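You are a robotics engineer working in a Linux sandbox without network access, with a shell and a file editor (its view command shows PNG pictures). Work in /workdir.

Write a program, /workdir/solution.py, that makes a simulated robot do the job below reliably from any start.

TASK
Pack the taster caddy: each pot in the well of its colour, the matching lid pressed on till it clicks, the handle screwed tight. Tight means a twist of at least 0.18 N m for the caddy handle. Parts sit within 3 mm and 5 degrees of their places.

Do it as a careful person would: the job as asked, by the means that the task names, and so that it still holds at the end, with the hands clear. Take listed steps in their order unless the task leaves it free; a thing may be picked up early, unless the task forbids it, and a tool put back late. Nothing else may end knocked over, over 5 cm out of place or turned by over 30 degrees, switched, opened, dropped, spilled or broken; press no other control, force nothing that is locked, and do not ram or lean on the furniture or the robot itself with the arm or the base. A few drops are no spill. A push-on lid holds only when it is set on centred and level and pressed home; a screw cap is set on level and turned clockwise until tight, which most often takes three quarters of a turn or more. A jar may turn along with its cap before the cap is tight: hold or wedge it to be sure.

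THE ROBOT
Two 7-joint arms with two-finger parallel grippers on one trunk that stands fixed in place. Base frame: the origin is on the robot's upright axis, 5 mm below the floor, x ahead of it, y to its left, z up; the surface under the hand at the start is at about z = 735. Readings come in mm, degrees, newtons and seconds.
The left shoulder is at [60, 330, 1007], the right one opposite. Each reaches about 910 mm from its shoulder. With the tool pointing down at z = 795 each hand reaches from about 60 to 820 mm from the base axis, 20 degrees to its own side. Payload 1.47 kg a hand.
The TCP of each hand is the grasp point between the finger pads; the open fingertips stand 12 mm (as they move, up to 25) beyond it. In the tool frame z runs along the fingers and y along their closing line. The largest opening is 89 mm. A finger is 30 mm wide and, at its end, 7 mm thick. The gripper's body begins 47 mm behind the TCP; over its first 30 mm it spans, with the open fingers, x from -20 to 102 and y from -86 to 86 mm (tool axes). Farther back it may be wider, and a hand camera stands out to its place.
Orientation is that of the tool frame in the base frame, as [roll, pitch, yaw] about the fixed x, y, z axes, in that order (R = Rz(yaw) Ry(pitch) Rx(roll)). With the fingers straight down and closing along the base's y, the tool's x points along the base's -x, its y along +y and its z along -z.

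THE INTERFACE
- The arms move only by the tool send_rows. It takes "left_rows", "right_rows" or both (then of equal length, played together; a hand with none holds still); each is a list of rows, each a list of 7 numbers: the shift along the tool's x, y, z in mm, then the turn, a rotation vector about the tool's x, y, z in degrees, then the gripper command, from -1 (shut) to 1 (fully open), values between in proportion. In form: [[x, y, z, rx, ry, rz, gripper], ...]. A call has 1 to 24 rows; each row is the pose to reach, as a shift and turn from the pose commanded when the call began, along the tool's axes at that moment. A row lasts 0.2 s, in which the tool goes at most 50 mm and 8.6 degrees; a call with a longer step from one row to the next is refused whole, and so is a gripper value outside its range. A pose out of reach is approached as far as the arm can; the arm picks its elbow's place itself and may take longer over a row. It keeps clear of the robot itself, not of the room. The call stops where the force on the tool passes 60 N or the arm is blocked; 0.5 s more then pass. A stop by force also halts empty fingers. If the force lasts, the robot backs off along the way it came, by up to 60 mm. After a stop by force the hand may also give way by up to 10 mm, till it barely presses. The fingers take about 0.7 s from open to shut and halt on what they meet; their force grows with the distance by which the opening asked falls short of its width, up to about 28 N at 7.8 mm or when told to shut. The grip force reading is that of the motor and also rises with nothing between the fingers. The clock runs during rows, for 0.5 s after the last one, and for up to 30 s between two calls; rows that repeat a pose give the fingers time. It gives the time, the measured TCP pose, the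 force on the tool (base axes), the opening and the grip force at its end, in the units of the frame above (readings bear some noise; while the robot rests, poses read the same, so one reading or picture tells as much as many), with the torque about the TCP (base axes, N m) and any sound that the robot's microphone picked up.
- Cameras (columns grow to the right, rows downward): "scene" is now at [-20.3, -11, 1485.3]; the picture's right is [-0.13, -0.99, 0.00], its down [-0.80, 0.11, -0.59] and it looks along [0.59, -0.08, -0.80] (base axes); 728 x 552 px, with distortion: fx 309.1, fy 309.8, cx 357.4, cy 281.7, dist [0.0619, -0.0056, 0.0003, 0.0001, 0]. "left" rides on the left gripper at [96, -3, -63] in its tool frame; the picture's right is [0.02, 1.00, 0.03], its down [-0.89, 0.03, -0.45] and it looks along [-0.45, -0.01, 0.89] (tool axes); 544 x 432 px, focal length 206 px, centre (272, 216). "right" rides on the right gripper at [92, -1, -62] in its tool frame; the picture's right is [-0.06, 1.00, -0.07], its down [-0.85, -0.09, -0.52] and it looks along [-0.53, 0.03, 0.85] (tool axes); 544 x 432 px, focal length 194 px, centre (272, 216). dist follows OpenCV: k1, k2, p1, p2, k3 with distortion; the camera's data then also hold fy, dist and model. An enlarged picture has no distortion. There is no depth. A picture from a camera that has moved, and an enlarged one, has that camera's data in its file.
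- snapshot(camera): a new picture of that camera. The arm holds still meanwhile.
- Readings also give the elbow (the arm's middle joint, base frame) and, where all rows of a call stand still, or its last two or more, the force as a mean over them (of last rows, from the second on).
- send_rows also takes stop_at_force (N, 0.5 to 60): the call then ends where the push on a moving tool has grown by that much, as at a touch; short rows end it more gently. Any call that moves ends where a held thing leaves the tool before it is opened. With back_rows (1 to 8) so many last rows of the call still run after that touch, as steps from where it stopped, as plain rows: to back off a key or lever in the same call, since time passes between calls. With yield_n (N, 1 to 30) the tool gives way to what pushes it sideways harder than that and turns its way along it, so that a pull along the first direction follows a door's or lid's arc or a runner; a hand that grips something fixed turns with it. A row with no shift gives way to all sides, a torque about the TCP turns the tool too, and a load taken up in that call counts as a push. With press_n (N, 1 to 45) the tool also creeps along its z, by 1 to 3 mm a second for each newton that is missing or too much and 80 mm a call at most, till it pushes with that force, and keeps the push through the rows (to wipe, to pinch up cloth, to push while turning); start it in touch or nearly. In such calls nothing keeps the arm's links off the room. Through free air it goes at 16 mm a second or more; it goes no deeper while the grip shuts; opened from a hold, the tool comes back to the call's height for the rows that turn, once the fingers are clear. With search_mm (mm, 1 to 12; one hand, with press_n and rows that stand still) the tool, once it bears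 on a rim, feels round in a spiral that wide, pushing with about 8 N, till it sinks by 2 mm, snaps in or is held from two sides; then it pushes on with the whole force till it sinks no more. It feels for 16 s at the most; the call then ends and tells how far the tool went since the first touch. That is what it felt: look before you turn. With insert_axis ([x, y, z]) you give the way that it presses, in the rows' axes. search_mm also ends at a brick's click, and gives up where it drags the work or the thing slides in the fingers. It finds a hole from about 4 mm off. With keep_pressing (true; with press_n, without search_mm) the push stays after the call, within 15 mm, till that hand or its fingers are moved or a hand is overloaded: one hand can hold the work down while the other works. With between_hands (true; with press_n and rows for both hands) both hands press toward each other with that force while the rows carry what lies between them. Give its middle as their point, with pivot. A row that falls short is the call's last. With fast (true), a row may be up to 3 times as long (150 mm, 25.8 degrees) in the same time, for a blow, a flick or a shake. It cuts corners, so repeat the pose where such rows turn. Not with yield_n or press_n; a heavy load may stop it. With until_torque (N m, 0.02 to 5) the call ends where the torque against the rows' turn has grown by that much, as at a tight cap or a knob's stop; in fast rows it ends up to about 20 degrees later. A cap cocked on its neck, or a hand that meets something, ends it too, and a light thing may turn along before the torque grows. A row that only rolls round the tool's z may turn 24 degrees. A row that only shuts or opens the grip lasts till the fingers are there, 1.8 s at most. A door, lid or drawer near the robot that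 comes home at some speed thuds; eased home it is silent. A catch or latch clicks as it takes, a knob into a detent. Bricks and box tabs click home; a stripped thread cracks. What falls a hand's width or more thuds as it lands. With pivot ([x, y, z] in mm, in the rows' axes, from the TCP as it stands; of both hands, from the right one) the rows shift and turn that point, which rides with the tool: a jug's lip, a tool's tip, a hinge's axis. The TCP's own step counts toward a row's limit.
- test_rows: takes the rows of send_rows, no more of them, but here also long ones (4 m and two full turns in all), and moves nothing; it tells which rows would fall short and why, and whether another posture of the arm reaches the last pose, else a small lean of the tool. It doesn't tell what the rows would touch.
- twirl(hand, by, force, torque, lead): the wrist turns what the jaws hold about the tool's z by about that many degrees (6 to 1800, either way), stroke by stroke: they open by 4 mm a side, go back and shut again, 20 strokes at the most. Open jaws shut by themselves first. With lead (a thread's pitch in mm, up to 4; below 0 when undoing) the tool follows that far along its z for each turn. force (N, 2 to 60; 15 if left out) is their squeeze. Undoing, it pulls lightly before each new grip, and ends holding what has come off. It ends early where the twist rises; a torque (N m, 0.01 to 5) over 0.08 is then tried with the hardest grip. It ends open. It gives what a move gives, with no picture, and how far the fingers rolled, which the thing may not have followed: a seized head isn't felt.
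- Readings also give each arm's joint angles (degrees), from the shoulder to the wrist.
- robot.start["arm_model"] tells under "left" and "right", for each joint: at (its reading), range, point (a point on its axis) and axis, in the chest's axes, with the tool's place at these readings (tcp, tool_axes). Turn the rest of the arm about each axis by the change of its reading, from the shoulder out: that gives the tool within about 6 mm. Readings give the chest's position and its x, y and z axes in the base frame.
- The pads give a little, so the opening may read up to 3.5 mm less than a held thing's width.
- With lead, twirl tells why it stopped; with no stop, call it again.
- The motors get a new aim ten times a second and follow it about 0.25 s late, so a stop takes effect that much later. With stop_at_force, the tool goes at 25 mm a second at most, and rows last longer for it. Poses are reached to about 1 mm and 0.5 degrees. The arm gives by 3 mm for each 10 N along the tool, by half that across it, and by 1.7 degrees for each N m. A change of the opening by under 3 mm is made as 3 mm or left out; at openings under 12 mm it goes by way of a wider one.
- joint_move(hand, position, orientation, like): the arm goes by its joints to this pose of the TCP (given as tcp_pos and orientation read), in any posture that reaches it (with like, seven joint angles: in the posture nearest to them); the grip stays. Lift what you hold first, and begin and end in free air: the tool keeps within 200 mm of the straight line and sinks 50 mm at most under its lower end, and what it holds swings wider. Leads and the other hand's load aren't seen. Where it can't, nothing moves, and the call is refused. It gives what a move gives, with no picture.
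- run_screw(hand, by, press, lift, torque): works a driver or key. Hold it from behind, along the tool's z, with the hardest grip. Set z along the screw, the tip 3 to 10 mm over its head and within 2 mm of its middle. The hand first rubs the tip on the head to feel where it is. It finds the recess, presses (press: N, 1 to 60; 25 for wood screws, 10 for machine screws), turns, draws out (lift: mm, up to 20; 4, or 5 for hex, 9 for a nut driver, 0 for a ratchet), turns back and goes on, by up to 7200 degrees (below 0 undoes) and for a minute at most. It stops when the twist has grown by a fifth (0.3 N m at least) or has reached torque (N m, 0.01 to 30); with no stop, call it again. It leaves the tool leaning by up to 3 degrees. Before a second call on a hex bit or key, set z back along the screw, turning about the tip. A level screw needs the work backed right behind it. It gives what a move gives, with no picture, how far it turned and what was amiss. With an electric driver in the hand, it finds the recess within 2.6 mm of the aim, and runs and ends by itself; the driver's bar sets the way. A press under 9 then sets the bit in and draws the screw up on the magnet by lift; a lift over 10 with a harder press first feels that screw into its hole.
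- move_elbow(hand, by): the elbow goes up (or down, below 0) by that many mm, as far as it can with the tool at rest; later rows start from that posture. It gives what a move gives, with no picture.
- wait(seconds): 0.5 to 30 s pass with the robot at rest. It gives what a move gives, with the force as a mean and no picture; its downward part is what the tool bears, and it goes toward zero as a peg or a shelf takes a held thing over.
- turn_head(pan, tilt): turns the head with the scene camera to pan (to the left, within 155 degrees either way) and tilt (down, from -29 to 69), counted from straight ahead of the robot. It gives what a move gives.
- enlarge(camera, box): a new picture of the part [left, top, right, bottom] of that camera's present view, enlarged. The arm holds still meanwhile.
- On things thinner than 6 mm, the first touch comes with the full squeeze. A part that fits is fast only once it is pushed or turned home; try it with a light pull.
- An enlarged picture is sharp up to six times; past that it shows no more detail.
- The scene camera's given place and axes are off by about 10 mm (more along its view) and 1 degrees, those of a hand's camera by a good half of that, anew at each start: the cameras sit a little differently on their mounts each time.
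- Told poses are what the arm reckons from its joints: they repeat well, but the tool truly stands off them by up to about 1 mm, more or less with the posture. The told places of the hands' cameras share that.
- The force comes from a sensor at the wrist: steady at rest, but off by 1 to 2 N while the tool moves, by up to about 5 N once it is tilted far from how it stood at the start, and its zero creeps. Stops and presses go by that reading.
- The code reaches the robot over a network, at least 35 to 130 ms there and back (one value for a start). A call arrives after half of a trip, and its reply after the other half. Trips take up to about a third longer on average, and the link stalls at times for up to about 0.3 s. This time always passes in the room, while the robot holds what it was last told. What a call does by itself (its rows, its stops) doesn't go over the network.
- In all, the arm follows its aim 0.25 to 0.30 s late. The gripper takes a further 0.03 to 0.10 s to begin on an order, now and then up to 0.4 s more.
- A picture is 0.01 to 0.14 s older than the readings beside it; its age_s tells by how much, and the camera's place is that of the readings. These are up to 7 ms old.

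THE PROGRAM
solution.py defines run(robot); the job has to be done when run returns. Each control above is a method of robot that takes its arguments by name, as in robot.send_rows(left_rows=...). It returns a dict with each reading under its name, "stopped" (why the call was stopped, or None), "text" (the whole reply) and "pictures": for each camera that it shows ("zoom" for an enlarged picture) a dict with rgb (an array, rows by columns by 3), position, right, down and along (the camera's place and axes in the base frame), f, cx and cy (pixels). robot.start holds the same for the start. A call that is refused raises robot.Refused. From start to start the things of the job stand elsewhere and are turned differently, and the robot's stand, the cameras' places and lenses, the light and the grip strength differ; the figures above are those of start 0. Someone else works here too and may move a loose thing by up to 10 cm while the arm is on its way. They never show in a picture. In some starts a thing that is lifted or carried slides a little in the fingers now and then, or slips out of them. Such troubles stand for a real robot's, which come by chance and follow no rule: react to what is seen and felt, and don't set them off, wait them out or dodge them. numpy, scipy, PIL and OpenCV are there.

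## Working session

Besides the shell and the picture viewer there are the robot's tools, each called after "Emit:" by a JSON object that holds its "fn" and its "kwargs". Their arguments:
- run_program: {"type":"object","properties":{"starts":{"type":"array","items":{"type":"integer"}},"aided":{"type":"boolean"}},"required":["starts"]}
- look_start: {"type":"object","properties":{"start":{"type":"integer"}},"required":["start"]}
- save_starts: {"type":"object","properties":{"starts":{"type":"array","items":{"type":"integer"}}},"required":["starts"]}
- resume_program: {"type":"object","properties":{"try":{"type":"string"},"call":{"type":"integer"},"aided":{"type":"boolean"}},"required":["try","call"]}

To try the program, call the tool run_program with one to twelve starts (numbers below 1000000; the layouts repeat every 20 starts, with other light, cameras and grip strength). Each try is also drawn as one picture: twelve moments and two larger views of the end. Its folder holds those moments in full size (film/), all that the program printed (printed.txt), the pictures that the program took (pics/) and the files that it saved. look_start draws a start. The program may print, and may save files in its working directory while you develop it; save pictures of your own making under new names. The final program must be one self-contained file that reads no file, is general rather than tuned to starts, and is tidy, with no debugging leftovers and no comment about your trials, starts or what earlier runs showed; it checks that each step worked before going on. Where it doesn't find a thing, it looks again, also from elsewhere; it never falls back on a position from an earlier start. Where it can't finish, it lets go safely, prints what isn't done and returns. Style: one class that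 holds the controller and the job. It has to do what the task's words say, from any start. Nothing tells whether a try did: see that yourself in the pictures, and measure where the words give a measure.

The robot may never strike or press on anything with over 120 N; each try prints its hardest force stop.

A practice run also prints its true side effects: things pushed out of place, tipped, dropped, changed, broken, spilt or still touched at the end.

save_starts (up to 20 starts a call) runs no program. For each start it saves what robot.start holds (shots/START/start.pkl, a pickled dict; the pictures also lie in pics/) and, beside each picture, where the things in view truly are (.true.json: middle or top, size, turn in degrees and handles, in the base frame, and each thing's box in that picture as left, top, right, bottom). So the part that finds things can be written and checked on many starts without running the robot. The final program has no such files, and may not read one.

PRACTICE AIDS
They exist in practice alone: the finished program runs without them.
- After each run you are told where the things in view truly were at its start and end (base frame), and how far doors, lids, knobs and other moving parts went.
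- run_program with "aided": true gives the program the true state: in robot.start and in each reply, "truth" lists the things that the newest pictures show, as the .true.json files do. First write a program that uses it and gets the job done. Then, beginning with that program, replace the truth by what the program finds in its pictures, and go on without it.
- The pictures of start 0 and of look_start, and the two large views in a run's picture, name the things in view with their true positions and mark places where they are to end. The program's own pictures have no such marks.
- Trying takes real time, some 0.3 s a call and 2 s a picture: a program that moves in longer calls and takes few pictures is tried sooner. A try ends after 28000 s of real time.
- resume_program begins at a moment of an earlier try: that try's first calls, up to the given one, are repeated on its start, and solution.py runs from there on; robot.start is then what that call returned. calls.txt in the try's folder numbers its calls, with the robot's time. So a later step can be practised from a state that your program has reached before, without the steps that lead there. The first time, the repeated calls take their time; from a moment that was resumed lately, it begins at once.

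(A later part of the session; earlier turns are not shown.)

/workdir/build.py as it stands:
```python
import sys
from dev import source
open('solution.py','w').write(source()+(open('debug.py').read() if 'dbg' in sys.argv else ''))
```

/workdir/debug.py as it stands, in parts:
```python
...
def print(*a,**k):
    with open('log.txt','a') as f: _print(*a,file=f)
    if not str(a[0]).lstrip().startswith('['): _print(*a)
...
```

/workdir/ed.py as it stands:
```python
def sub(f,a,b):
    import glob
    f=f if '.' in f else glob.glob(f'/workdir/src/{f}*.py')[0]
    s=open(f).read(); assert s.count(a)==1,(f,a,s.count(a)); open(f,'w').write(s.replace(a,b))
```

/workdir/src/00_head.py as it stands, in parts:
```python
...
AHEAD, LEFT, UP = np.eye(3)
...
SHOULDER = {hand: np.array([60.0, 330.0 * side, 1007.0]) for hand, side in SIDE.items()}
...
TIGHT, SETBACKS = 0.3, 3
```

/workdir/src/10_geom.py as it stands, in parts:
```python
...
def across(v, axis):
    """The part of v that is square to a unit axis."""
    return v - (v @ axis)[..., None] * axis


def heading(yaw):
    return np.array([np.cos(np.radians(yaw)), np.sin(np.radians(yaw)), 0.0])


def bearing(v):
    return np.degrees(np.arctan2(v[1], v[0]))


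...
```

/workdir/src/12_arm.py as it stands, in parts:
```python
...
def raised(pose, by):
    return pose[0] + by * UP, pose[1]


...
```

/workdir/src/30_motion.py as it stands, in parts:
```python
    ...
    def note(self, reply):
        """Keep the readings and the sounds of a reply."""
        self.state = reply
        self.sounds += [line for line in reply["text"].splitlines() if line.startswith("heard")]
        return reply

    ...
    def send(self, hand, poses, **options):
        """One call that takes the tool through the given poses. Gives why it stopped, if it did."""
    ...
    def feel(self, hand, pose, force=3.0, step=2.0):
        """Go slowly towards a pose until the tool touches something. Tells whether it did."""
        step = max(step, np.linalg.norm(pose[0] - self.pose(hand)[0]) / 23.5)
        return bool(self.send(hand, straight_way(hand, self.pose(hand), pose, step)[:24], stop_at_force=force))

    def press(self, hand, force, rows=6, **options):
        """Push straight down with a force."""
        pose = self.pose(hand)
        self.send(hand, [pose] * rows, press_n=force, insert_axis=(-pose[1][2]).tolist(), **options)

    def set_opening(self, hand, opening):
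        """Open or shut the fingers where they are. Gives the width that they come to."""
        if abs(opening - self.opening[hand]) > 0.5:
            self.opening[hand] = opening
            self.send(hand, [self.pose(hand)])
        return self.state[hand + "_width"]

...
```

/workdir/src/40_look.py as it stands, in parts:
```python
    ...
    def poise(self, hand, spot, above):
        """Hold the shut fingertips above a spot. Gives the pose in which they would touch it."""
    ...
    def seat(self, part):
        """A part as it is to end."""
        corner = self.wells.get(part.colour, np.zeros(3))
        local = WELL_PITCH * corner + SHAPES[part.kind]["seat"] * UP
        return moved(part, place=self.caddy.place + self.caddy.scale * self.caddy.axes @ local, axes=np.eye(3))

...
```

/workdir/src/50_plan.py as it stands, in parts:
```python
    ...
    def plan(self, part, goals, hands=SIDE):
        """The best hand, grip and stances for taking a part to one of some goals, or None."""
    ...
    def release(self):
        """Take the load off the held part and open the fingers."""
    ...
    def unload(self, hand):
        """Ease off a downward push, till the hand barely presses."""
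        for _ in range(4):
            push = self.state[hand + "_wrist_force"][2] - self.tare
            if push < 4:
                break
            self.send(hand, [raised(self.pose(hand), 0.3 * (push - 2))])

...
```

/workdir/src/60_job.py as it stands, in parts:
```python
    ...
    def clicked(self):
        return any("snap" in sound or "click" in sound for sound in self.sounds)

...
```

View /workdir/tmp/m.png

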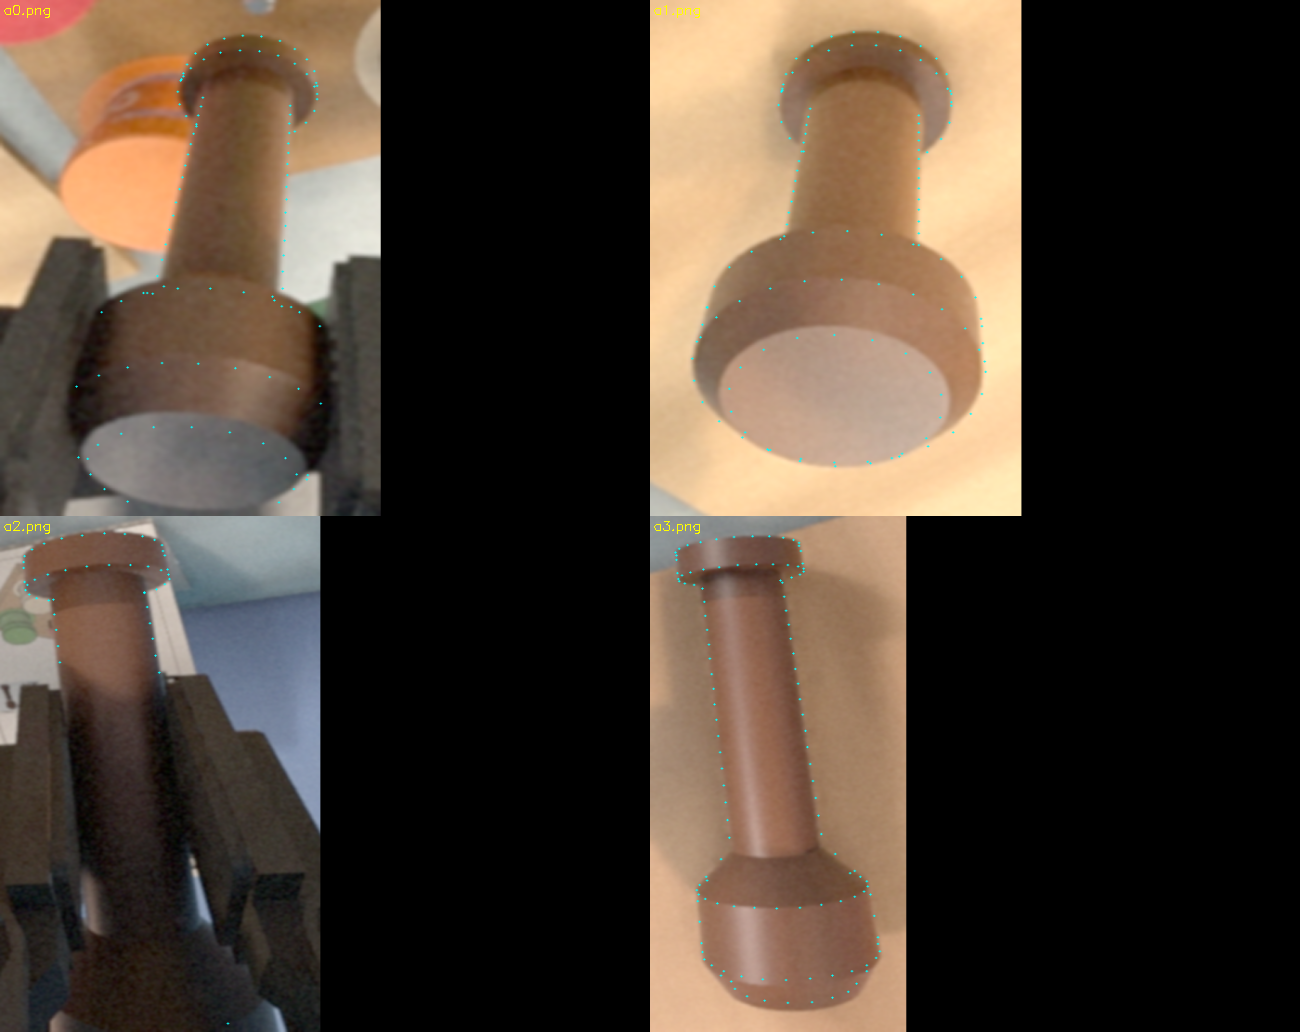

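```bash
cd /workdir && python3 - <<'E'
from ed import sub
sub('30','''        """Push straight down with a force."""
        pose = self.pose(hand)
        self.send(hand, [pose] * rows, press_n=force, insert_axis=(-pose[1][2]).tolist(), **options)
''','''        """Push straight down with a force, drawing the hand in by as much as the push spreads the arm."""
        place, axes = self.pose(hand)
        more = force - (self.state[hand + "_wrist_force"][2] - self.tare[2])
        pose = place + ARM_SPREAD * more * heading(bearing(SHOULDER[hand] - place)), axes
        self.send(hand, [pose] * rows, press_n=force, insert_axis=(-axes[2]).tolist(), **options)
''')
sub('30','self.held, self.tare = None, 0.0','self.held, self.tare = None, np.zeros(3)')
sub('00','SAFE_HEIGHT = 88.0','SAFE_HEIGHT, ARM_SPREAD = 88.0, 0.1')
sub('00','TIGHT, SETBACKS = 0.3, 3','TIGHT, SETBACKS = 0.3, 5')
sub('50','["_wrist_force"][2] - self.tare'.replace('["','[hand + "'),'[hand + "_wrist_force"][2] - self.tare[2]')
sub('50','self.tare = self.state[plan.hand + "_wrist_force"][2]','self.tare = np.array(self.state[plan.hand + "_wrist_force"])')
sub('60','            self.tare = self.state[hand + "_wrist_force"][2]','            self.tare = np.array(self.state[hand + "_wrist_force"])')
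sub('60','self.tare = [], self.state[hand + "_wrist_force"][2]','self.tare = [], np.array(self.state[hand + "_wrist_force"])')
sub('60','''                self.press(hand, 8, search_mm=4)
''','''                self.send(hand, [self.pose(hand)] * 6, press_n=8, search_mm=4, insert_axis=(-pose[1][2]).tolist())
''')
sub('60','''        self.press(hand, 14)
        self.release()
        if not self.clicked():
            lid = self.seat(plan.place.part)
            pose = self.poise(hand, lid.place + 6 * lid.scale * UP, 12)
            self.feel(hand, raised(pose, -5), step=1.5)
            for force in (25, 45):
                if not self.clicked():
                    self.press(hand, force)
            self.unload(hand)
''','''        self.press(hand, 6)
        self.release()
        lid = self.seat(plan.place.part)
        pose = self.poise(hand, lid.place + 6 * lid.scale * UP, 12)
        self.feel(hand, raised(pose, -5), step=1.5)
        print('[lid high', self.pose(hand)[0][2] - pose[0][2])
        for force in (10, 15, 20, 32, 45):
            if force < 25 or not self.clicked():
                self.press(hand, force)
        self.unload(hand)
        print('[lid high', self.pose(hand)[0][2] - pose[0][2])
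''')
sub('60','''            place, axes = self.pose(hand)
            self.send(hand, [(place, axes''','''            place, axes = self.pose(hand)
            place += 0.12 * across(self.state[hand + "_wrist_force"] - self.tare, UP)
            self.send(hand, [(place, axes''')
sub('60','''        self.set_opening(hand, 0)
        twist = 0
''','''        self.set_opening(hand, 0)
        self.press(hand, 12)
        twist = 0
''')
E
python3 build.py dbg
```

```text
(no output)
```

Emit:
{"fn": "run_program", "kwargs": {"starts": [0,1,2,3,4,5], "aided": true}}

```text
start 0: the program ran to its end; ended at 721 s after 436 calls; force stops 0; side effects: none; picture: runs/017_start0/film.png
truly, at the start (base frame, mm): taster caddy middle [601.0, -33.0, 757.0], turned -163.0 degrees; red cracker pot middle [663.0, -196.0, 774.0], turned -109.0 degrees; green cracker pot middle [511.0, -338.0, 774.0], turned -122.0 degrees; orange cracker pot middle [426.0, 237.0, 774.0], turned 36.0 degrees; cream cracker pot middle [638.0, 282.0, 774.0], turned 121.0 degrees; red pot lid middle [583.0, 182.0, 750.0], turned 75.0 degrees; green pot lid middle [467.0, -258.0, 750.0], turned 62.0 degrees; orange pot lid middle [438.0, 131.0, 750.0], turned 111.0 degrees; cream pot lid middle [388.0, -152.0, 746.0], turned -114.0 degrees; caddy handle middle [426.0, -352.0, 758.0], turned -116.0 degrees; caddy parts board middle [549.0, 207.0, 739.0], turned -89.0 degrees; caddy parts board middle [540.0, -263.0, 739.0], turned -90.0 degrees; caddy leaflet middle [860.0, -4.0, 868.0], turned -87.0 degrees
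truly, at the end (base frame, mm): taster caddy middle [601.0, -33.0, 757.0], turned -162.0 degrees; red cracker pot middle [665.0, -66.0, 776.0], turned -97.0 degrees; green cracker pot middle [567.0, -98.0, 776.0], turned -97.0 degrees; orange cracker pot middle [633.0, 31.0, 776.0], turned 12.0 degrees; cream cracker pot middle [535.0, 1.0, 776.0], turned 100.0 degrees; red pot lid middle [665.0, -66.0, 803.0], turned -21.0 degrees; green pot lid middle [567.0, -98.0, 803.0], turned 74.0 degrees; orange pot lid middle [633.0, 31.0, 803.0], turned 111.0 degrees; cream pot lid middle [535.0, 1.0, 803.0], turned -89.0 degrees; caddy handle middle [601.0, -33.0, 820.0], turned 81.0 degrees; brown mailer right front ear middle [379.0, -782.0, 737.0], turned to -0.0 degrees (shut 90.0, open 0.0); brown mailer front wall middle [462.0, -693.0, 737.0], turned to 0.0 degrees (shut 90.0, open 0.0); brown mailer right wall top middle [420.0, -865.0, 737.0], turned to 0.0 degrees (shut 90.0, open 0.0); brown mailer right outer wall middle [440.0, -844.0, 737.0], turned to 0.0 degrees (shut 90.0, open 0.0); brown mailer right inner wall middle [399.0, -887.0, 737.0], turned to 0.0 degrees (shut 90.0, open 0.0); brown mailer middle [526.0, -753.0, 737.0], turned -133.0 degrees
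truly, parts that move: brown mailer right front ear turns from 90 (shut) to 0 (open) degrees: -0 at the start, -0 to -0 on the way, -0 at the end; brown mailer front wall turns from 90 (shut) to 0 (open) degrees: 0 at the start, 0 to 0 on the way, 0 at the end; brown mailer right wall top turns from 90 (shut) to 0 (open) degrees: 0 at the start, 0 to 0 on the way, 0 at the end; brown mailer right outer wall turns from 90 (shut) to 0 (open) degrees: 0 at the start, 0 to 0 on the way, 0 at the end; brown mailer right inner wall turns from 90 (shut) to 0 (open) degrees: 0 at the start, 0 to 0 on the way, 0 at the end; brown mailer left inner wall turns from 90 (shut) to 0 (open) degrees: 0 at the start, 0 to 0 on the way, 0 at the end; brown mailer left front ear turns from 90 (shut) to 0 (open) degrees: -0 at the start, -0 to -0 on the way, -0 at the end; brown mailer left wall top turns from 90 (shut) to 0 (open) degrees: 0 at the start, 0 to 0 on the way, 0 at the end
The caddy is packed.
cpu 59

start 1: the program ran to its end; ended at 381 s after 224 calls; force stops 0; side effects: caddy pot cream broken; picture: runs/017_start1/film.png
truly, at the start (base frame, mm): taster caddy middle [629.0, 45.0, 760.0], turned -78.0 degrees; red cracker pot middle [541.0, 281.0, 776.0], turned -60.0 degrees; green cracker pot middle [665.0, 253.0, 776.0], turned 13.0 degrees; orange cracker pot middle [618.0, -144.0, 776.0], turned -67.0 degrees; cream cracker pot middle [539.0, -214.0, 776.0], turned -16.0 degrees; red pot lid middle [745.0, -222.0, 754.0], turned 58.0 degrees; green pot lid middle [685.0, 431.0, 752.0], turned 49.0 degrees; orange pot lid middle [524.0, 172.0, 754.0], turned -153.0 degrees; cream pot lid middle [731.0, 274.0, 754.0], turned -79.0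 degrees; caddy handle middle [769.0, -116.0, 761.0], turned 44.0 degrees; caddy parts board middle [645.0, -202.0, 744.0], turned 86.0 degrees; caddy parts board middle [574.0, 298.0, 744.0], turned 110.0 degrees
truly, at the end (base frame, mm): taster caddy middle [715.0, 63.0, 760.0], turned -77.0 degrees; red cracker pot middle [541.0, 281.0, 776.0], turned -60.0 degrees; green cracker pot middle [665.0, 253.0, 776.0], turned 13.0 degrees; orange cracker pot middle [656.0, 99.0, 778.0], turned -79.0 degrees; cream cracker pot middle [539.0, -215.0, 776.0], turned -16.0 degrees; red pot lid middle [745.0, -222.0, 754.0], turned 58.0 degrees; green pot lid middle [685.0, 431.0, 752.0], turned 49.0 degrees; orange pot lid middle [524.0, 172.0, 754.0], turned -153.0 degrees; cream pot lid middle [755.0, 294.0, 751.0], turned -80.0 degrees; caddy handle middle [769.0, -116.0, 761.0], turned 46.0 degrees; brown mailer right front ear middle [541.0, -650.0, 741.0], turned to -0.0 degrees (shut 90.0, open 0.0); brown mailer right inner wall middle [573.0, -752.0, 741.0], turned to 0.0 degrees (shut 90.0, open 0.0); brown mailer right wall top middle [591.0, -728.0, 741.0], turned to 0.0 degrees (shut 90.0, open 0.0)
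truly, parts that move: brown mailer right front ear turns from 90 (shut) to 0 (open) degrees: -0 at the start, -0 to -0 on the way, -0 at the end; brown mailer right inner wall turns from 90 (shut) to 0 (open) degrees: 0 at the start, 0 to 0 on the way, 0 at the end; brown mailer right wall top turns from 90 (shut) to 0 (open) degrees: 0 at the start, 0 to 0 on the way, 0 at the end; brown mailer left front ear turns from 90 (shut) to 0 (open) degrees: -0 at the start, -0 to -0 on the way, -0 at the end; brown mailer front wall turns from 90 (shut) to 0 (open) degrees: 0 at the start, 0 to 0 on the way, 0 at the end; brown mailer left inner wall turns from 90 (shut) to 0 (open) degrees: 0 at the start, 0 to 0 on the way, 0 at the end; brown mailer left wall top turns from 90 (shut) to 0 (open) degrees: 0 at the start, 0 to 0 on the way, 0 at the end; brown mailer left outer wall turns from 90 (shut) to 0 (open) degrees: 0 at the start, 0 to 0 on the way, 0 at the end
Looking again: the caddy's top wasn't felt where it was seen.
Looking again: the fingers didn't close on the cream pot.
Looking again: the fingers didn't close on the cream pot.
Looking again: the fingers didn't close on the cream pot.
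Looking again: the cream pot isn't where it was seen.
Not done: green pot, red pot, cream pot, green lid, red lid, orange lid, cream lid, handle.
cpu 81

start 2: the program ran to its end; ended at 765 s after 441 calls; force stops 0; side effects: none; picture: runs/017_start2/film.png
truly, at the start (base frame, mm): taster caddy middle [580.0, 130.0, 747.0], turned 8.0 degrees; red cracker pot middle [543.0, -143.0, 763.0], turned 29.0 degrees; green cracker pot middle [611.0, 417.0, 755.0], turned 80.0 degrees; orange cracker pot middle [368.0, -96.0, 758.0], turned -82.0 degrees; cream cracker pot middle [550.0, 297.0, 763.0], turned -16.0 degrees; red pot lid middle [341.0, 225.0, 740.0], turned 78.0 degrees; green pot lid middle [352.0, 346.0, 742.0], turned -120.0 degrees; orange pot lid middle [569.0, -63.0, 742.0], turned 25.0 degrees; cream pot lid middle [412.0, -180.0, 742.0], turned 125.0 degrees; caddy handle middle [453.0, -113.0, 752.0], turned -140.0 degrees; caddy parts board middle [528.0, -153.0, 732.0], turned -100.0 degrees; caddy parts board middle [451.0, 336.0, 732.0], turned -86.0 degrees; caddy leaflet middle [848.0, 58.0, 861.0], turned -92.0 degrees
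truly, at the end (base frame, mm): taster caddy middle [580.0, 130.0, 747.0], turned 8.0 degrees; red cracker pot middle [530.0, 170.0, 765.0], turned 53.0 degrees; green cracker pot middle [620.0, 182.0, 765.0], turned 57.0 degrees; orange cracker pot middle [540.0, 79.0, 765.0], turned -45.0 degrees; cream cracker pot middle [631.0, 91.0, 765.0], turned -40.0 degrees; red pot lid middle [527.0, 169.0, 793.0], turned 69.0 degrees; green pot lid middle [620.0, 182.0, 788.0], turned -144.0 degrees; orange pot lid middle [540.0, 79.0, 788.0], turned 36.0 degrees; cream pot lid middle [631.0, 91.0, 788.0], turned 163.0 degrees; caddy handle middle [480.0, -110.0, 752.0], turned 136.0 degrees; brown mailer left front ear middle [355.0, -550.0, 730.0], turned to -0.0 degrees (shut 90.0, open 0.0); brown mailer front wall middle [425.0, -650.0, 730.0], turned to 0.0 degrees (shut 90.0, open 0.0); brown mailer right front ear middle [497.0, -748.0, 730.0], turned to -0.0 degrees (shut 90.0, open 0.0); brown mailer left outer wall middle [424.0, -497.0, 730.0], turned to 0.0 degrees (shut 90.0, open 0.0); brown mailer middle [497.0, -599.0, 730.0], turned -54.0 degrees; brown mailer left wall top middle [407.0, -472.0, 730.0], turned to 0.0 degrees (shut 90.0, open 0.0)
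truly, parts that move: brown mailer left front ear turns from 90 (shut) to 0 (open) degrees: -0 at the start, -0 to -0 on the way, -0 at the end; brown mailer front wall turns from 90 (shut) to 0 (open) degrees: 0 at the start, 0 to 0 on the way, 0 at the end; brown mailer right front ear turns from 90 (shut) to 0 (open) degrees: -0 at the start, -0 to -0 on the way, -0 at the end; brown mailer left outer wall turns from 90 (shut) to 0 (open) degrees: 0 at the start, 0 to 0 on the way, 0 at the end; brown mailer left wall top turns from 90 (shut) to 0 (open) degrees: 0 at the start, 0 to 0 on the way, 0 at the end; brown mailer left lid wing turns from 90 (shut) to 0 (open) degrees: 0 at the start, 0 to 0 on the way, 0 at the end; brown mailer left back ear turns from 90 (shut) to 0 (open) degrees: 0 at the start, 0 to 0 on the way, 0 at the end; brown mailer left inner wall turns from 90 (shut) to 0 (open) degrees: 0 at the start, 0 to 0 on the way, 0 at the end
Looking again: the right hand didn't get where it was sent.
Looking again: the red lid can't be found.
Looking again: the red lid can't be found.
Looking again: the red lid can't be found.
Looking again: the red lid can't be found.
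Not done: red lid, handle.
cpu 134

start 3: the program ran to its end; ended at 335 s after 197 calls; force stops 0; side effects: caddy pot cream broken; picture: runs/017_start3/film.png
truly, at the start (base frame, mm): taster caddy middle [607.0, 26.0, 746.0], turned -99.0 degrees; red cracker pot middle [435.0, -292.0, 762.0], turned 78.0 degrees; green cracker pot middle [750.0, 260.0, 762.0], turned 142.0 degrees; orange cracker pot middle [642.0, -234.0, 762.0], turned -151.0 degrees; cream cracker pot middle [560.0, 227.0, 762.0], turned 128.0 degrees; red pot lid middle [456.0, 137.0, 736.0], turned 158.0 degrees; green pot lid middle [549.0, -291.0, 739.0], turned 26.0 degrees; orange pot lid middle [456.0, -156.0, 739.0], turned 116.0 degrees; cream pot lid middle [585.0, 292.0, 739.0], turned -155.0 degrees; caddy handle middle [547.0, -230.0, 750.0], turned -156.0 degrees; caddy parts board middle [609.0, 237.0, 729.0], turned -100.0 degrees; caddy parts board middle [547.0, -206.0, 729.0], turned -96.0 degrees
truly, at the end (base frame, mm): taster caddy middle [607.0, 26.0, 746.0], turned -99.0 degrees; red cracker pot middle [435.0, -292.0, 762.0], turned 78.0 degrees; green cracker pot middle [647.0, -30.0, 764.0], turned 118.0 degrees; orange cracker pot middle [566.0, 82.0, 764.0], turned -127.0 degrees; cream cracker pot middle [507.0, 230.0, 762.0], turned 127.0 degrees; red pot lid middle [456.0, 137.0, 736.0], turned 158.0 degrees; green pot lid middle [549.0, -291.0, 739.0], turned 26.0 degrees; orange pot lid middle [456.0, -156.0, 739.0], turned 116.0 degrees; cream pot lid middle [585.0, 292.0, 739.0], turned -155.0 degrees; caddy handle middle [546.0, -228.0, 750.0], turned 124.0 degrees; brown mailer right front ear middle [336.0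, -658.0, 727.0], turned to -0.0 degrees (shut 90.0, open 0.0); brown mailer right inner wall middle [343.0, -764.0, 727.0], turned to 0.0 degrees (shut 90.0, open 0.0); brown mailer right wall top middle [366.0, -745.0, 727.0], turned to 0.0 degrees (shut 90.0, open 0.0); brown mailer right outer wall middle [389.0, -726.0, 727.0], turned to 0.0 degrees (shut 90.0, open 0.0); brown mailer front wall middle [429.0, -579.0, 727.0], turned to 0.0 degrees (shut 90.0, open 0.0); brown mailer right back ear middle [447.0, -791.0, 727.0], turned to 0.0 degrees (shut 90.0, open 0.0)
truly, parts that move: brown mailer right front ear turns from 90 (shut) to 0 (open) degrees: -0 at the start, -0 to -0 on the way, -0 at the end; brown mailer right inner wall turns from 90 (shut) to 0 (open) degrees: 0 at the start, 0 to 0 on the way, 0 at the end; brown mailer right wall top turns from 90 (shut) to 0 (open) degrees: 0 at the start, 0 to 0 on the way, 0 at the end; brown mailer right outer wall turns from 90 (shut) to 0 (open) degrees: 0 at the start, 0 to 0 on the way, 0 at the end; brown mailer front wall turns from 90 (shut) to 0 (open) degrees: 0 at the start, 0 to 0 on the way, 0 at the end; brown mailer right back ear turns from 90 (shut) to 0 (open) degrees: 0 at the start, 0 to 0 on the way, 0 at the end; brown mailer left front ear turns from 90 (shut) to 0 (open) degrees: -0 at the start, -0 to -0 on the way, -0 at the end; brown mailer left inner wall turns from 90 (shut) to 0 (open) degrees: 0 at the start, 0 to 0 on the way, 0 at the end
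Looking again: the cream pot isn't where it was seen.
Looking again: the fingers didn't close on the cream pot.
Looking again: the fingers didn't close on the cream pot.
Looking again: the cream pot isn't where it was seen.
Looking again: the fingers didn't close on the cream pot.
Not done: red pot, cream pot, green lid, red lid, orange lid, cream lid, handle.
cpu 75

start 4: the program ran to its end; ended at 807 s after 417 calls; force stops 0; side effects: none; picture: runs/017_start4/film.png
truly, at the start (base frame, mm): taster caddy middle [618.0, -115.0, 748.0], turned -95.0 degrees; red cracker pot middle [704.0, 46.0, 764.0], turned 15.0 degrees; green cracker pot middle [516.0, -297.0, 764.0], turned -142.0 degrees; orange cracker pot middle [560.0, -388.0, 764.0], turned 128.0 degrees; cream cracker pot middle [770.0, 39.0, 764.0], turned 151.0 degrees; red pot lid middle [695.0, 133.0, 742.0], turned 94.0 degrees; green pot lid middle [566.0, 141.0, 742.0], turned -55.0 degrees; orange pot lid middle [607.0, -305.0, 742.0], turned -83.0 degrees; cream pot lid middle [455.0, -235.0, 742.0], turned -95.0 degrees; caddy handle middle [653.0, -264.0, 752.0], turned -56.0 degrees; caddy parts board middle [582.0, -318.0, 733.0], turned -95.0 degrees; caddy parts board middle [631.0, 108.0, 733.0], turned -89.0 degrees; brown mailer left inner wall middle [376.0, -652.0, 730.0], turned to 0.0 degrees (shut 90.0, open 0.0); brown mailer left lid wing middle [567.0, -626.0, 730.0], turned to 0.0 degrees (shut 90.0, open 0.0); brown mailer left back ear middle [482.0, -660.0, 730.0], turned to 0.0 degrees (shut 90.0, open 0.0); brown mailer left wall top middle [391.0, -677.0, 730.0], turned to 0.0 degrees (shut 90.0, open 0.0)
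truly, at the end (base frame, mm): taster caddy middle [618.0, -118.0, 748.0], turned -97.0 degrees; red cracker pot middle [670.0, -77.0, 766.0], turned 4.0 degrees; green cracker pot middle [659.0, -169.0, 766.0], turned -127.0 degrees; orange cracker pot middle [578.0, -66.0, 766.0], turned 160.0 degrees; cream cracker pot middle [567.0, -158.0, 766.0], turned 128.0 degrees; red pot lid middle [670.0, -77.0, 790.0], turned 55.0 degrees; green pot lid middle [659.0, -169.0, 790.0], turned -81.0 degrees; orange pot lid middle [578.0, -66.0, 790.0], turned -63.0 degrees; cream pot lid middle [567.0, -158.0, 790.0], turned -98.0 degrees; caddy handle middle [618.0, -118.0, 806.0], turned 166.0 degrees; brown mailer left front ear middle [334.0, -750.0, 730.0], turned to -0.0 degrees (shut 90.0, open 0.0); brown mailer left inner wall middle [376.0, -652.0, 730.0], turned to 0.0 degrees (shut 90.0, open 0.0); brown mailer left wall top middle [391.0, -677.0, 730.0], turned to 0.0 degrees (shut 90.0, open 0.0); brown mailer left outer wall middle [407.0, -703.0, 730.0], turned to 0.0 degrees (shut 90.0, open 0.0); brown mailer front wall middle [397.0, -855.0, 730.0], turned to 0.0 degrees (shut 90.0, open 0.0); brown mailer left back ear middle [482.0, -660.0, 730.0], turned to 0.0 degrees (shut 90.0, open 0.0)
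truly, parts that move: brown mailer left inner wall turns from 90 (shut) to 0 (open) degrees: 0 at the start, 0 to 0 on the way, 0 at the end; brown mailer left lid wing turns from 90 (shut) to 0 (open) degrees: 0 at the start, 0 to 0 on the way, 0 at the end; brown mailer left back ear turns from 90 (shut) to 0 (open) degrees: 0 at the start, 0 to 0 on the way, 0 at the end; brown mailer left wall top turns from 90 (shut) to 0 (open) degrees: 0 at the start, 0 to 0 on the way, 0 at the end; brown mailer left front ear turns from 90 (shut) to 0 (open) degrees: -0 at the start, -0 to -0 on the way, -0 at the end; brown mailer left outer wall turns from 90 (shut) to 0 (open) degrees: 0 at the start, 0 to 0 on the way, 0 at the end; brown mailer front wall turns from 90 (shut) to 0 (open) degrees: 0 at the start, 0 to 0 on the way, 0 at the end; brown mailer tuck flap turns from 90 (shut) to 0 (open) degrees: -0 at the start, -0 to -0 on the way, -0 at the end
Looking again: the red pot isn't where it was seen.
Looking again: the handle slipped out of the fingers.
The caddy is packed.
cpu 89

start 5: the program ran to its end; ended at 627 s after 390 calls; force stops 0; side effects: none; picture: runs/017_start5/film.png
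truly, at the start (base frame, mm): taster caddy middle [615.0, 39.0, 745.0], turned -90.0 degrees; red cracker pot middle [541.0, 378.0, 760.0], turned -155.0 degrees; green cracker pot middle [586.0, 208.0, 760.0], turned 21.0 degrees; orange cracker pot middle [660.0, -187.0, 760.0], turned -139.0 degrees; cream cracker pot middle [639.0, -304.0, 760.0], turned -75.0 degrees; red pot lid middle [363.0, 176.0, 737.0], turned 17.0 degrees; green pot lid middle [496.0, -250.0, 740.0], turned 152.0 degrees; orange pot lid middle [418.0, 288.0, 740.0], turned -22.0 degrees; cream pot lid middle [462.0, -144.0, 737.0], turned 123.0 degrees; caddy handle middle [552.0, -175.0, 749.0], turned 11.0 degrees; caddy parts board middle [498.0, 252.0, 731.0], turned -63.0 degrees; caddy parts board middle [605.0, -231.0, 731.0], turned -80.0 degrees; brown mailer left inner wall middle [527.0, -510.0, 728.0], turned to 0.0 degrees (shut 90.0, open 0.0); brown mailer left wall top middle [546.0, -532.0, 728.0], turned to 0.0 degrees (shut 90.0, open 0.0); brown mailer left back ear middle [633.0, -502.0, 728.0], turned to 0.0 degrees (shut 90.0, open 0.0); brown mailer left outer wall middle [565.0, -555.0, 728.0], turned to 0.0 degrees (shut 90.0, open 0.0)
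truly, at the end (base frame, mm): taster caddy middle [615.0, 40.0, 745.0], turned -90.0 degrees; red cracker pot middle [659.0, 84.0, 762.0], turned -178.0 degrees; green cracker pot middle [658.0, -6.0, 762.0], turned 9.0 degrees; orange cracker pot middle [570.0, 84.0, 762.0], turned -116.0 degrees; cream cracker pot middle [569.0, -4.0, 762.0], turned -51.0 degrees; red pot lid middle [659.0, 84.0, 785.0], turned 53.0 degrees; green pot lid middle [658.0, -6.0, 785.0], turned 177.0 degrees; orange pot lid middle [570.0, 84.0, 785.0], turned -47.0 degrees; cream pot lid middle [569.0, -4.0, 785.0], turned 135.0 degrees; caddy handle middle [565.0, -236.0, 749.0], turned -65.0 degrees; brown mailer left front ear middle [500.0, -613.0, 728.0], turned to -0.0 degrees (shut 90.0, open 0.0); brown mailer front wall middle [578.0, -707.0, 728.0], turned to 0.0 degrees (shut 90.0, open 0.0); brown mailer left inner wall middle [527.0, -510.0, 728.0], turned to 0.0 degrees (shut 90.0, open 0.0)
truly, parts that move: brown mailer left inner wall turns from 90 (shut) to 0 (open) degrees: 0 at the start, 0 to 0 on the way, 0 at the end; brown mailer left wall top turns from 90 (shut) to 0 (open) degrees: 0 at the start, 0 to 0 on the way, 0 at the end; brown mailer left back ear turns from 90 (shut) to 0 (open) degrees: 0 at the start, 0 to 0 on the way, 0 at the end; brown mailer left outer wall turns from 90 (shut) to 0 (open) degrees: 0 at the start, 0 to 0 on the way, 0 at the end; brown mailer left lid wing turns from 90 (shut) to 0 (open) degrees: 0 at the start, 0 to 0 on the way, 0 at the end; brown mailer left front ear turns from 90 (shut) to 0 (open) degrees: -0 at the start, -0 to -0 on the way, -0 at the end; brown mailer front wall turns from 90 (shut) to 0 (open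) degrees: 0 at the start, 0 to 0 on the way, 0 at the end; brown mailer tuck flap turns from 90 (shut) to 0 (open) degrees: -0 at the start, -0 to -0 on the way, -0 at the end
Looking again: the orange lid isn't where it was seen.
Looking again: the left hand didn't get where it was sent.
Looking again: the fingers can't get at the handle.
Looking again: the fingers can't get at the handle.
Looking again: the fingers can't get at the handle.
Not done: handle.
cpu 118
```

```bash
cd /workdir; for s in 1 3; do echo == $s; cut -c1-210 runs/017_start$s/log.txt | sed 's/stopped in row.*//' ; done; grep -h "pick_up: .* pot" runs/01[57]*/log.txt | awk '{print $4,$NF}' | tr '\n' ';'
```

```text
== 1
Looking again: the caddy's top wasn't felt where it was seen.
     [51] send_rows {'stop_at_force': 2.5} p[650.3, 48.8, 791.1] F[0.0, 0.2, 0.6] T[-0.03, -0.01, -0.02] w14.3 q7 10.6 
[53] t75 touch_caddy: 766.1 seen 765.7
[53] t75 calibrate: left caddy [715.3  63.  765.9] tilt 0.0 sc 0.84 r 0.00 ERR [ 0.3 -0.  -0.2] T0 s 1.018/1.018 [ 6.  -1.5 -2.   0.4  0.4 -0.4]
[69] t94 calibrate: right caddy [715.3  63.  765.9] tilt 0.0 sc 0.84 r 0.00 ERR [ 0.3 -0.  -0.2] T0 s 1.018/1.018 [-3.8  0.9 -1.8 -0.5 -0.6  0. ]
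[73] t99 follow_caddy: True caddy [715.2  62.9 765.9] tilt 0.0 sc 0.85 r 0.00 ERR [ 0.2 -0.1 -0.2] T0 yaw 13.3
[73] t99 search: scene red pot:1.17 orange pot:1.15 red lid:1.11 green pot:1.08 orange lid:1.07 cream pot:1.06 handle:1.03 green lid:0.97
[76] t114 search: left red pot:1.17 orange pot:1.15 red lid:1.11 green pot:1.08 orange lid:1.07 cream pot:1.06 handle:1.03 green lid:0.97 cream lid:1.01
[79] t121 recognise: 1 cream pot [ 538.7 -213.9  777.5] tilt 0.0 sc 0.67 r 1.16 ERR [-0.3  0.1  1.5] T0
[83] t124 recognise: 2 cream pot [ 538.6 -213.9  777.4] tilt 0.0 sc 0.67 r 1.16 ERR [-0.4  0.1  1.4] T0
     [86] send_rows {} p[538.6, -211.1, 800.3] F[-0.8, 0.8, 2.7] T[-0.03, -0.08, 0.0] w43.9 q7 -43.5  ['heard: crack'] 
Looking again: the fingers didn't close on the cream pot.
[92] t136 follow_caddy: True caddy [715.1  62.9 765.9] tilt 0.0 sc 0.84 r 0.00 ERR [ 0.1 -0.1 -0.2] T0 yaw 13.3
[92] t136 search: scene red pot:1.18 orange pot:1.13 red lid:1.11 green pot:1.07 orange lid:1.06 handle:1.04 green lid:0.98 cream pot:0.87
[95] t150 search: left red pot:1.18 orange pot:1.13 red lid:1.11 green pot:1.07 orange lid:1.06 handle:1.04 green lid:0.98 cream pot:0.87 cream lid:1.01
[98] t156 recognise: 1 cream pot [ 535.7 -214.6  776.8] tilt 0.0 sc 0.42 r 0.57 ERR [-3.3 -0.6  0.8] T0
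[101] t160 recognise: 2 cream pot [ 537.2 -214.4  782.6] tilt 0.0 sc 0.39 r 0.59 ERR [-1.8 -0.4  6.6] T0
Looking again: the fingers didn't close on the cream pot.
[111] t172 follow_caddy: True caddy [715.   63.  765.9] tilt 0.0 sc 0.85 r 0.00 ERR [-0.  -0.  -0.2] T0 yaw 13.3
[111] t172 search: scene red pot:1.17 orange pot:1.14 red lid:1.11 green pot:1.08 orange lid:1.07 handle:1.03 green lid:0.98 cream pot:0.58
[114] t184 search: left red pot:1.17 orange pot:1.14 red lid:1.11 green pot:1.08 orange lid:1.07 handle:1.03 green lid:0.98 cream pot:1.35
[118] t192 search: right red pot:1.17 orange pot:1.14 red lid:1.11 green pot:1.08 orange lid:1.07 handle:1.03 green lid:0.98 cream pot:1.35
[122] t199 search: left red pot:1.17 orange pot:1.14 red lid:1.11 green pot:1.08 orange lid:1.07 handle:1.03 green lid:0.98 cream pot:1.35
[126] t206 search: right red pot:1.17 orange pot:1.14 red lid:1.11 green pot:1.08 orange lid:1.07 handle:1.03 green lid:0.98 cream pot:1.35 cream lid:0.57
[130] t214 search: left red pot:1.17 orange pot:1.14 red lid:1.11 green pot:1.08 orange lid:1.07 handle:1.03 green lid:0.98 cream pot:1.35 cream lid:0.57
[134] t221 search: right red pot:1.17 orange pot:1.14 red lid:1.11 green pot:1.08 orange lid:1.07 handle:1.03 green lid:0.98 cream pot:1.35 cream lid:0.57
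[138] t228 search: left red pot:1.17 orange pot:1.14 red lid:1.11 green pot:1.08 orange lid:1.07 handle:1.03 green lid:0.98 cream pot:1.35 cream lid:0.57
[142] t236 search: right red pot:1.17 orange pot:1.14 red lid:1.11 green pot:1.08 orange lid:1.07 handle:1.03 green lid:0.98 cream pot:1.35 cream lid:0.57
[145] t241 recognise: 1 orange pot [ 618.1 -143.9  777. ] tilt 0.0 sc 0.64 r 1.11 ERR [0.1 0.1 1. ] T0
[149] t247 recognise: 2 orange pot [ 618.  -143.8  776.8] tilt 0.0 sc 0.63 r 1.09 ERR [-0.   0.2  0.8] T0
[152] t253 pick_up: orange pot right tilt 14 h 11.2 open 67 merit 24.0 margin 7.5 ease 27,28 w 50.3/50.9
[156] t258 check_hold: orange pot [657.6 100.3 812.7] tilt 0.9 sc 0.56 r 1.09 ERR [0.6 0.3 0.7] T1 d [0.5 0.4 0.1] [ 0. -0.  0.]
[156] t258 follow_caddy: True caddy [716.   63.2 765.9] tilt 0.0 sc 0.83 r 0.00 ERR [ 1.   0.2 -0.2] T0 yaw 13.2
     [160] send_rows {'stop_at_force': 3.0} p[656.5, 97.1, 800.3] F[-0.5, -0.2, 1.3] T[0.05, -0.08, -0.04] w50.3 q7 -44.9 
     [161] send_rows {'press_n': 8} p[656.0, 97.2, 800.3] F[-0.9, 0.0, 7.6] T[-0.12, 0.0, -0.03] w50.3 q7 -45.0   
[171] t281 recognise: 1 cream pot [742.9 264.9 773.4] tilt 13.7 sc 0.46 r 0.80 ERR [203.9 479.9  -2.6] T0
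[171] t281 recognise: 1 green pot [663.7 252.7 776.6] tilt 0.0 sc 0.69 r 1.20 ERR [-1.3 -0.3  0.6] T0
[174] t284 recognise: 2 cream pot [738.9 266.  764.6] tilt 12.8 sc 0.35 r 0.61 ERR [199.9 481.  -11.4] T0
[174] t284 recognise: 1 green pot [663.8 252.7 776.8] tilt 0.0 sc 0.70 r 1.20 ERR [-1.2 -0.3  0.8] T0
Looking again: the fingers didn't close on the cream pot.
[185] t299 follow_caddy: True caddy [715.1  62.9 765.9] tilt 0.0 sc 0.83 r 0.00 ERR [ 0.1 -0.1 -0.2] T0 yaw 13.3
[185] t299 search: scene red pot:1.17 red lid:1.11 green pot:1.09 orange lid:1.07 handle:1.04 green lid:0.97 cream lid:0.93 cream pot:0.61
[188] t311 search: left red pot:1.17 red lid:1.11 green pot:1.09 orange lid:1.07 handle:1.04 green lid:0.97 cream lid:0.93 cream pot:0.61
[192] t319 search: right red pot:1.17 red lid:1.11 green pot:1.09 orange lid:1.07 handle:1.04 green lid:0.97 cream lid:0.93 cream pot:0.61
[196] t326 search: left red pot:1.17 red lid:1.11 green pot:1.09 orange lid:1.07 handle:1.04 green lid:0.97 cream lid:0.93 cream pot:0.71
[200] t332 search: right red pot:1.17 red lid:1.11 green pot:1.09 orange lid:1.07 handle:1.04 green lid:0.97 cream lid:0.93 cream pot:0.71
[204] t340 search: left red pot:1.17 red lid:1.11 green pot:1.09 orange lid:1.07 handle:1.04 green lid:0.97 cream lid:0.93 cream pot:0.71
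[208] t347 search: right red pot:1.17 red lid:1.11 green pot:1.09 orange lid:1.07 handle:1.04 green lid:0.97 cream lid:0.93 cream pot:0.71
[212] t354 search: left red pot:1.17 red lid:1.11 green pot:1.09 orange lid:1.07 handle:1.04 green lid:0.97 cream lid:0.93 cream pot:0.71
[216] t361 search: right red pot:1.17 red lid:1.11 green pot:1.09 orange lid:1.07 handle:1.04 green lid:0.97 cream lid:0.93 cream pot:0.71
[220] t370 recognise: 1 cream pot [605.  159.4 771.6] tilt 17.2 sc 0.31 r 0.53 ERR [ 66.  374.4  -4.4] T0
[220] t370 recognise: 1 orange lid [524.5 171.6 756. ] tilt 0.0 sc 0.83 r 1.03 ERR [ 0.5 -0.4  2. ] T0
[223] t375 recognise: 2 NONE cream pot
Looking again: the cream pot isn't where it was seen.
Not done: green pot, red pot, cream pot, green lid, red lid, orange lid, cream lid, handle.
cpu 81
== 3
     [27] send_rows {'stop_at_force': 2.5} p[540.1, 35.6, 777.7] F[0.3, -0.1, 0.5] T[0.01, 0.05, 0.0] w13.6 q7 1.8 
[29] t39 touch_caddy: 752.7 seen 751.8
[29] t39 calibrate: left caddy [606.9  26.1 752.4] tilt 0.0 sc 0.81 r 0.00 ERR [-0.1  0.1  0.3] T0 s 1.025/1.024 [ 0.8  1.8  1.   0.1 -0.3  0.3]
[45] t62 calibrate: right caddy [606.9  26.1 752.4] tilt 0.0 sc 0.81 r 0.00 ERR [-0.1  0.1  0.3] T0 s 1.025/1.024 [ 4.9  0.7  3.9  0.6 -0.1  0.6]
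[49] t66 follow_caddy: True caddy [606.8  26.1 752.4] tilt 0.0 sc 0.84 r 0.00 ERR [-0.2  0.1  0.3] T0 yaw 81.2
[49] t66 search: scene cream pot:1.07 green pot:1.07 red lid:1.04 orange lid:1.04 green lid:1.03 orange pot:1.02 red pot:0.99 cream lid:0.91 handle:0.89
[52] t83 recognise: 1 orange pot [ 642.  -233.9  762.3] tilt 0.0 sc 0.65 r 1.12 ERR [0.  0.1 0.3] T0
[52] t83 recognise: 1 handle [ 548.5 -228.9  750.7] tilt 86.9 sc 0.38 r 0.70 ERR [1.5 1.1 0.7] T89
[56] t87 recognise: 2 orange pot [ 641.9 -233.9  762.4] tilt 0.0 sc 0.64 r 1.09 ERR [-0.1  0.1  0.4] T0
[56] t87 recognise: 1 handle [ 548.7 -229.   751.3] tilt 87.1 sc 0.38 r 0.70 ERR [1.7 1.  1.3] T89
[60] t94 pick_up: orange pot right tilt 0 h 11.3 open 67 merit 27.2 margin 10.5 ease 32,41 w 50.8/51.2
[64] t100 check_hold: orange pot [565.6  81.7 814.3] tilt 0.3 sc 0.50 r 1.09 ERR [-0.4 -0.3  0.3] T0 d [-0.2  0.4  0. ] [-0. -0. -0.]
[64] t100 follow_caddy: True caddy [606.2  25.8 752.4] tilt 0.0 sc 0.80 r 0.00 ERR [-0.8 -0.2  0.3] T0 yaw 81.1
[68] t104 check_hold: orange pot [565.   82.1 787.1] tilt 0.2 sc 0.53 r 1.09 ERR [-0.   0.1  0.1] T0 d [ 0.  -0.2  0. ] [ 0. -0. -0.]
[68] t104 follow_caddy: True caddy [606.2  25.8 752.4] tilt 0.0 sc 0.75 r 0.00 ERR [-0.8 -0.2  0.3] T0 yaw 81.1
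     [70] send_rows {'stop_at_force': 3.0} p[565.7, 82.4, 788.1] F[-0.1, 0.1, 0.8] T[-0.04, 0.03, -0.01] w50.8 q7 7.4 
     [71] send_rows {'press_n': 8} p[565.9, 82.6, 788.1] F[-0.3, 0.2, 7.5] T[-0.15, 0.05, 0.01] w50.8 q7 7.5   
[80] t125 recognise: 1 cream pot [560.9 227.  762.9] tilt 0.0 sc 0.55 r 0.94 ERR [0.9 0.  0.9] T0
[80] t125 recognise: 1 cream lid [585.2 292.5 741.1] tilt 0.0 sc 0.69 r 0.87 ERR [0.2 0.5 2.1] T0
[84] t128 recognise: 2 NONE cream pot
Looking again: the cream pot isn't where it was seen.
[88] t132 follow_caddy: True caddy [606.8  26.  752.4] tilt 0.0 sc 0.83 r 0.00 ERR [-0.2  0.   0.3] T0 yaw 81.2
[88] t132 search: scene cream pot:1.09 green lid:1.06 green pot:1.05 red lid:1.04 red pot:0.99 cream lid:0.98 orange lid:0.97 handle:0.88
[91] t146 recognise: 1 green pot [749.9 259.6 762.5] tilt 0.0 sc 0.66 r 1.13 ERR [-0.1 -0.4  0.5] T0
[94] t149 recognise: 2 green pot [750.  259.6 762.6] tilt 0.0 sc 0.64 r 1.09 ERR [-0.  -0.4  0.6] T0
[97] t155 pick_up: green pot left tilt 0 h 11.3 open 67 merit 26.3 margin 10.5 ease 18,24 w 50.4/51.2
[101] t160 check_hold: green pot [646.9 -29.6 798.6] tilt 0.2 sc 0.51 r 1.09 ERR [-0.1  0.4  0.6] T0 d [-0.4 -0.  -0. ] [ 0. -0. -0.]
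[101] t160 follow_caddy: True caddy [606.4  26.2 752.4] tilt 0.0 sc 0.60 r 0.00 ERR [-0.6  0.2  0.3] T0 yaw 81.3
     [103] send_rows {'stop_at_force': 3.0} p[648.6, -30.7, 787.6] F[0.4, 0.4, 0.9] T[-0.03, 0.03, -0.01] w50.4 q7 -13.9 
     [104] send_rows {'press_n': 8} p[648.2, -30.9, 787.5] F[-0.3, 0.2, 7.5] T[0.14, 0.08, 0.01] w50.4 q7 -13.7   
[112] t178 recognise: 1 cream pot [507.2 230.  762.5] tilt 0.0 sc 0.52 r 0.90 ERR [0.2 0.  0.5] T0
[115] t181 recognise: 2 cream pot [507.3 229.9 762.6] tilt 0.0 sc 0.49 r 0.80 ERR [ 0.3 -0.1  0.6] T0
     [118] send_rows {} p[507.2, 229.6, 785.2] F[-0.2, 0.2, 3.4] T[-0.05, 0.11, -0.01] w42.0 q7 48.8  ['heard: crack'] 
Looking again: the fingers didn't close on the cream pot.
[124] t192 follow_caddy: True caddy [606.9  26.1 752.4] tilt 0.0 sc 0.81 r 0.00 ERR [-0.1  0.1  0.3] T0 yaw 81.2
[124] t192 search: scene green lid:1.05 red lid:1.04 red pot:0.99 cream lid:0.99 orange lid:0.98 handle:0.88 cream pot:0.68
[127] t205 search: left green lid:1.05 red lid:1.04 red pot:0.99 cream lid:0.99 orange lid:0.98 handle:0.88 cream pot:0.68
[131] t213 search: right green lid:1.05 red lid:1.04 red pot:0.99 cream lid:0.99 orange lid:0.98 handle:0.88 cream pot:0.68
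[135] t220 search: left green lid:1.05 red lid:1.04 red pot:0.99 cream lid:0.99 orange lid:0.98 handle:0.88 cream pot:0.87
[138] t225 recognise: 1 cream pot [506.4 231.3 766.1] tilt 0.0 sc 0.34 r 0.59 ERR [-0.6  1.3  4.1] T0
[141] t228 recognise: 2 cream pot [505.9 231.4 762. ] tilt 0.0 sc 0.31 r 0.53 ERR [-1.1  1.4  0. ] T0
Looking again: the fingers didn't close on the cream pot.
[151] t240 follow_caddy: True caddy [606.9  26.2 752.4] tilt 0.0 sc 0.81 r 0.00 ERR [-0.1  0.2  0.3] T0 yaw 81.2
[151] t240 search: scene green lid:1.05 red lid:1.04 cream lid:1.00 red pot:0.99 orange lid:0.91 handle:0.91 cream pot:0.55
[154] t253 search: left green lid:1.05 red lid:1.04 cream lid:1.00 red pot:0.99 orange lid:0.91 handle:0.91 cream pot:0.55
[158] t260 search: right green lid:1.05 red lid:1.04 cream lid:1.00 red pot:0.99 orange lid:0.91 handle:0.91 cream pot:0.55
[162] t267 search: left green lid:1.05 red lid:1.04 cream lid:1.00 red pot:0.99 orange lid:0.91 handle:0.91 cream pot:0.80
[166] t276 recognise: 1 cream pot [511.9 218.3 755.2] tilt 0.0 sc 0.41 r 0.71 ERR [  4.9 -11.7  -6.8] T0
[169] t278 recognise: 2 NONE cream pot
Looking again: the cream pot isn't where it was seen.
[173] t282 follow_caddy: True caddy [606.9  26.3 752.4] tilt 0.0 sc 0.80 r 0.00 ERR [-0.1  0.3  0.3] T0 yaw 81.3
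[173] t282 search: scene orange lid:1.06 red lid:1.05 green lid:1.05 cream lid:0.99 red pot:0.99 handle:0.88 cream pot:0.51
[176] t294 search: left orange lid:1.06 red lid:1.05 green lid:1.05 cream lid:0.99 red pot:0.99 handle:0.88 cream pot:0.51
[180] t302 search: right orange lid:1.06 red lid:1.05 green lid:1.05 cream lid:0.99 red pot:0.99 handle:0.88 cream pot:0.52
[184] t310 search: left orange lid:1.06 red lid:1.05 green lid:1.05 cream lid:0.99 red pot:0.99 handle:0.88 cream pot:0.84
[188] t318 recognise: 1 cream pot [511.7 218.3 755.1] tilt 0.0 sc 0.41 r 0.70 ERR [  4.7 -11.7  -6.9] T0
[191] t321 recognise: 2 cream pot [509.3 221.3 749.2] tilt 0.0 sc 0.29 r 0.53 ERR [  2.3  -8.7 -12.8] T0
Looking again: the fingers didn't close on the cream pot.
Not done: red pot, cream pot, green lid, red lid, orange lid, cream lid, handle.
cpu 75
red 50.2/50.6;cream 47.5/50.6;orange 50.2/50.6;green 50.2/50.6;red 51.6/52.2;green 51.6/52.2;cream 48.0/52.2;orange 52.0/52.2;red 53.6/53.7;orange 52.8/53.7;green 53.6/53.7;cream 48.8/53.7;orange 50.3/50.9;green 46.7/47.7;red 47.7/47.7;cream 45.1/47.7;orange 47.2/47.7;orange 50.8/51.2;green 50.4/51.2;orange 47.6/48.6;green 48.4/48.6;red 48.0/48.6;cream 46.0/48.6;orange 46.1/46.2;cream 43.5/46.2;green 45.6/46.2;red 46.1/46.2;
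```

```bash
cd /workdir && cat > tmp/x.py <<'E'
h='right'; w=50*s.caddy.scale
for d in (-1,0,0.5,1,1.5,2,2,2,2.5,3,3.5,4,4.5,5,5.5,6):
    s.opening[h]=0; s.set_opening(h,w+16); s.sounds=[]; s.set_opening(h,w-d); a=(s.state[h+'_width'],s.state[h+'_grasp_force'])
    s.note(r.wait(seconds=0.5))
    print('d',d,round(w-d,1),a,s.state[h+'_width'],s.state[h+'_grasp_force'],s.sounds)
    if s.sounds: break
E
python3 res.py runs/017_start1 85 tmp/x.py
```

```text
state from call 83
```

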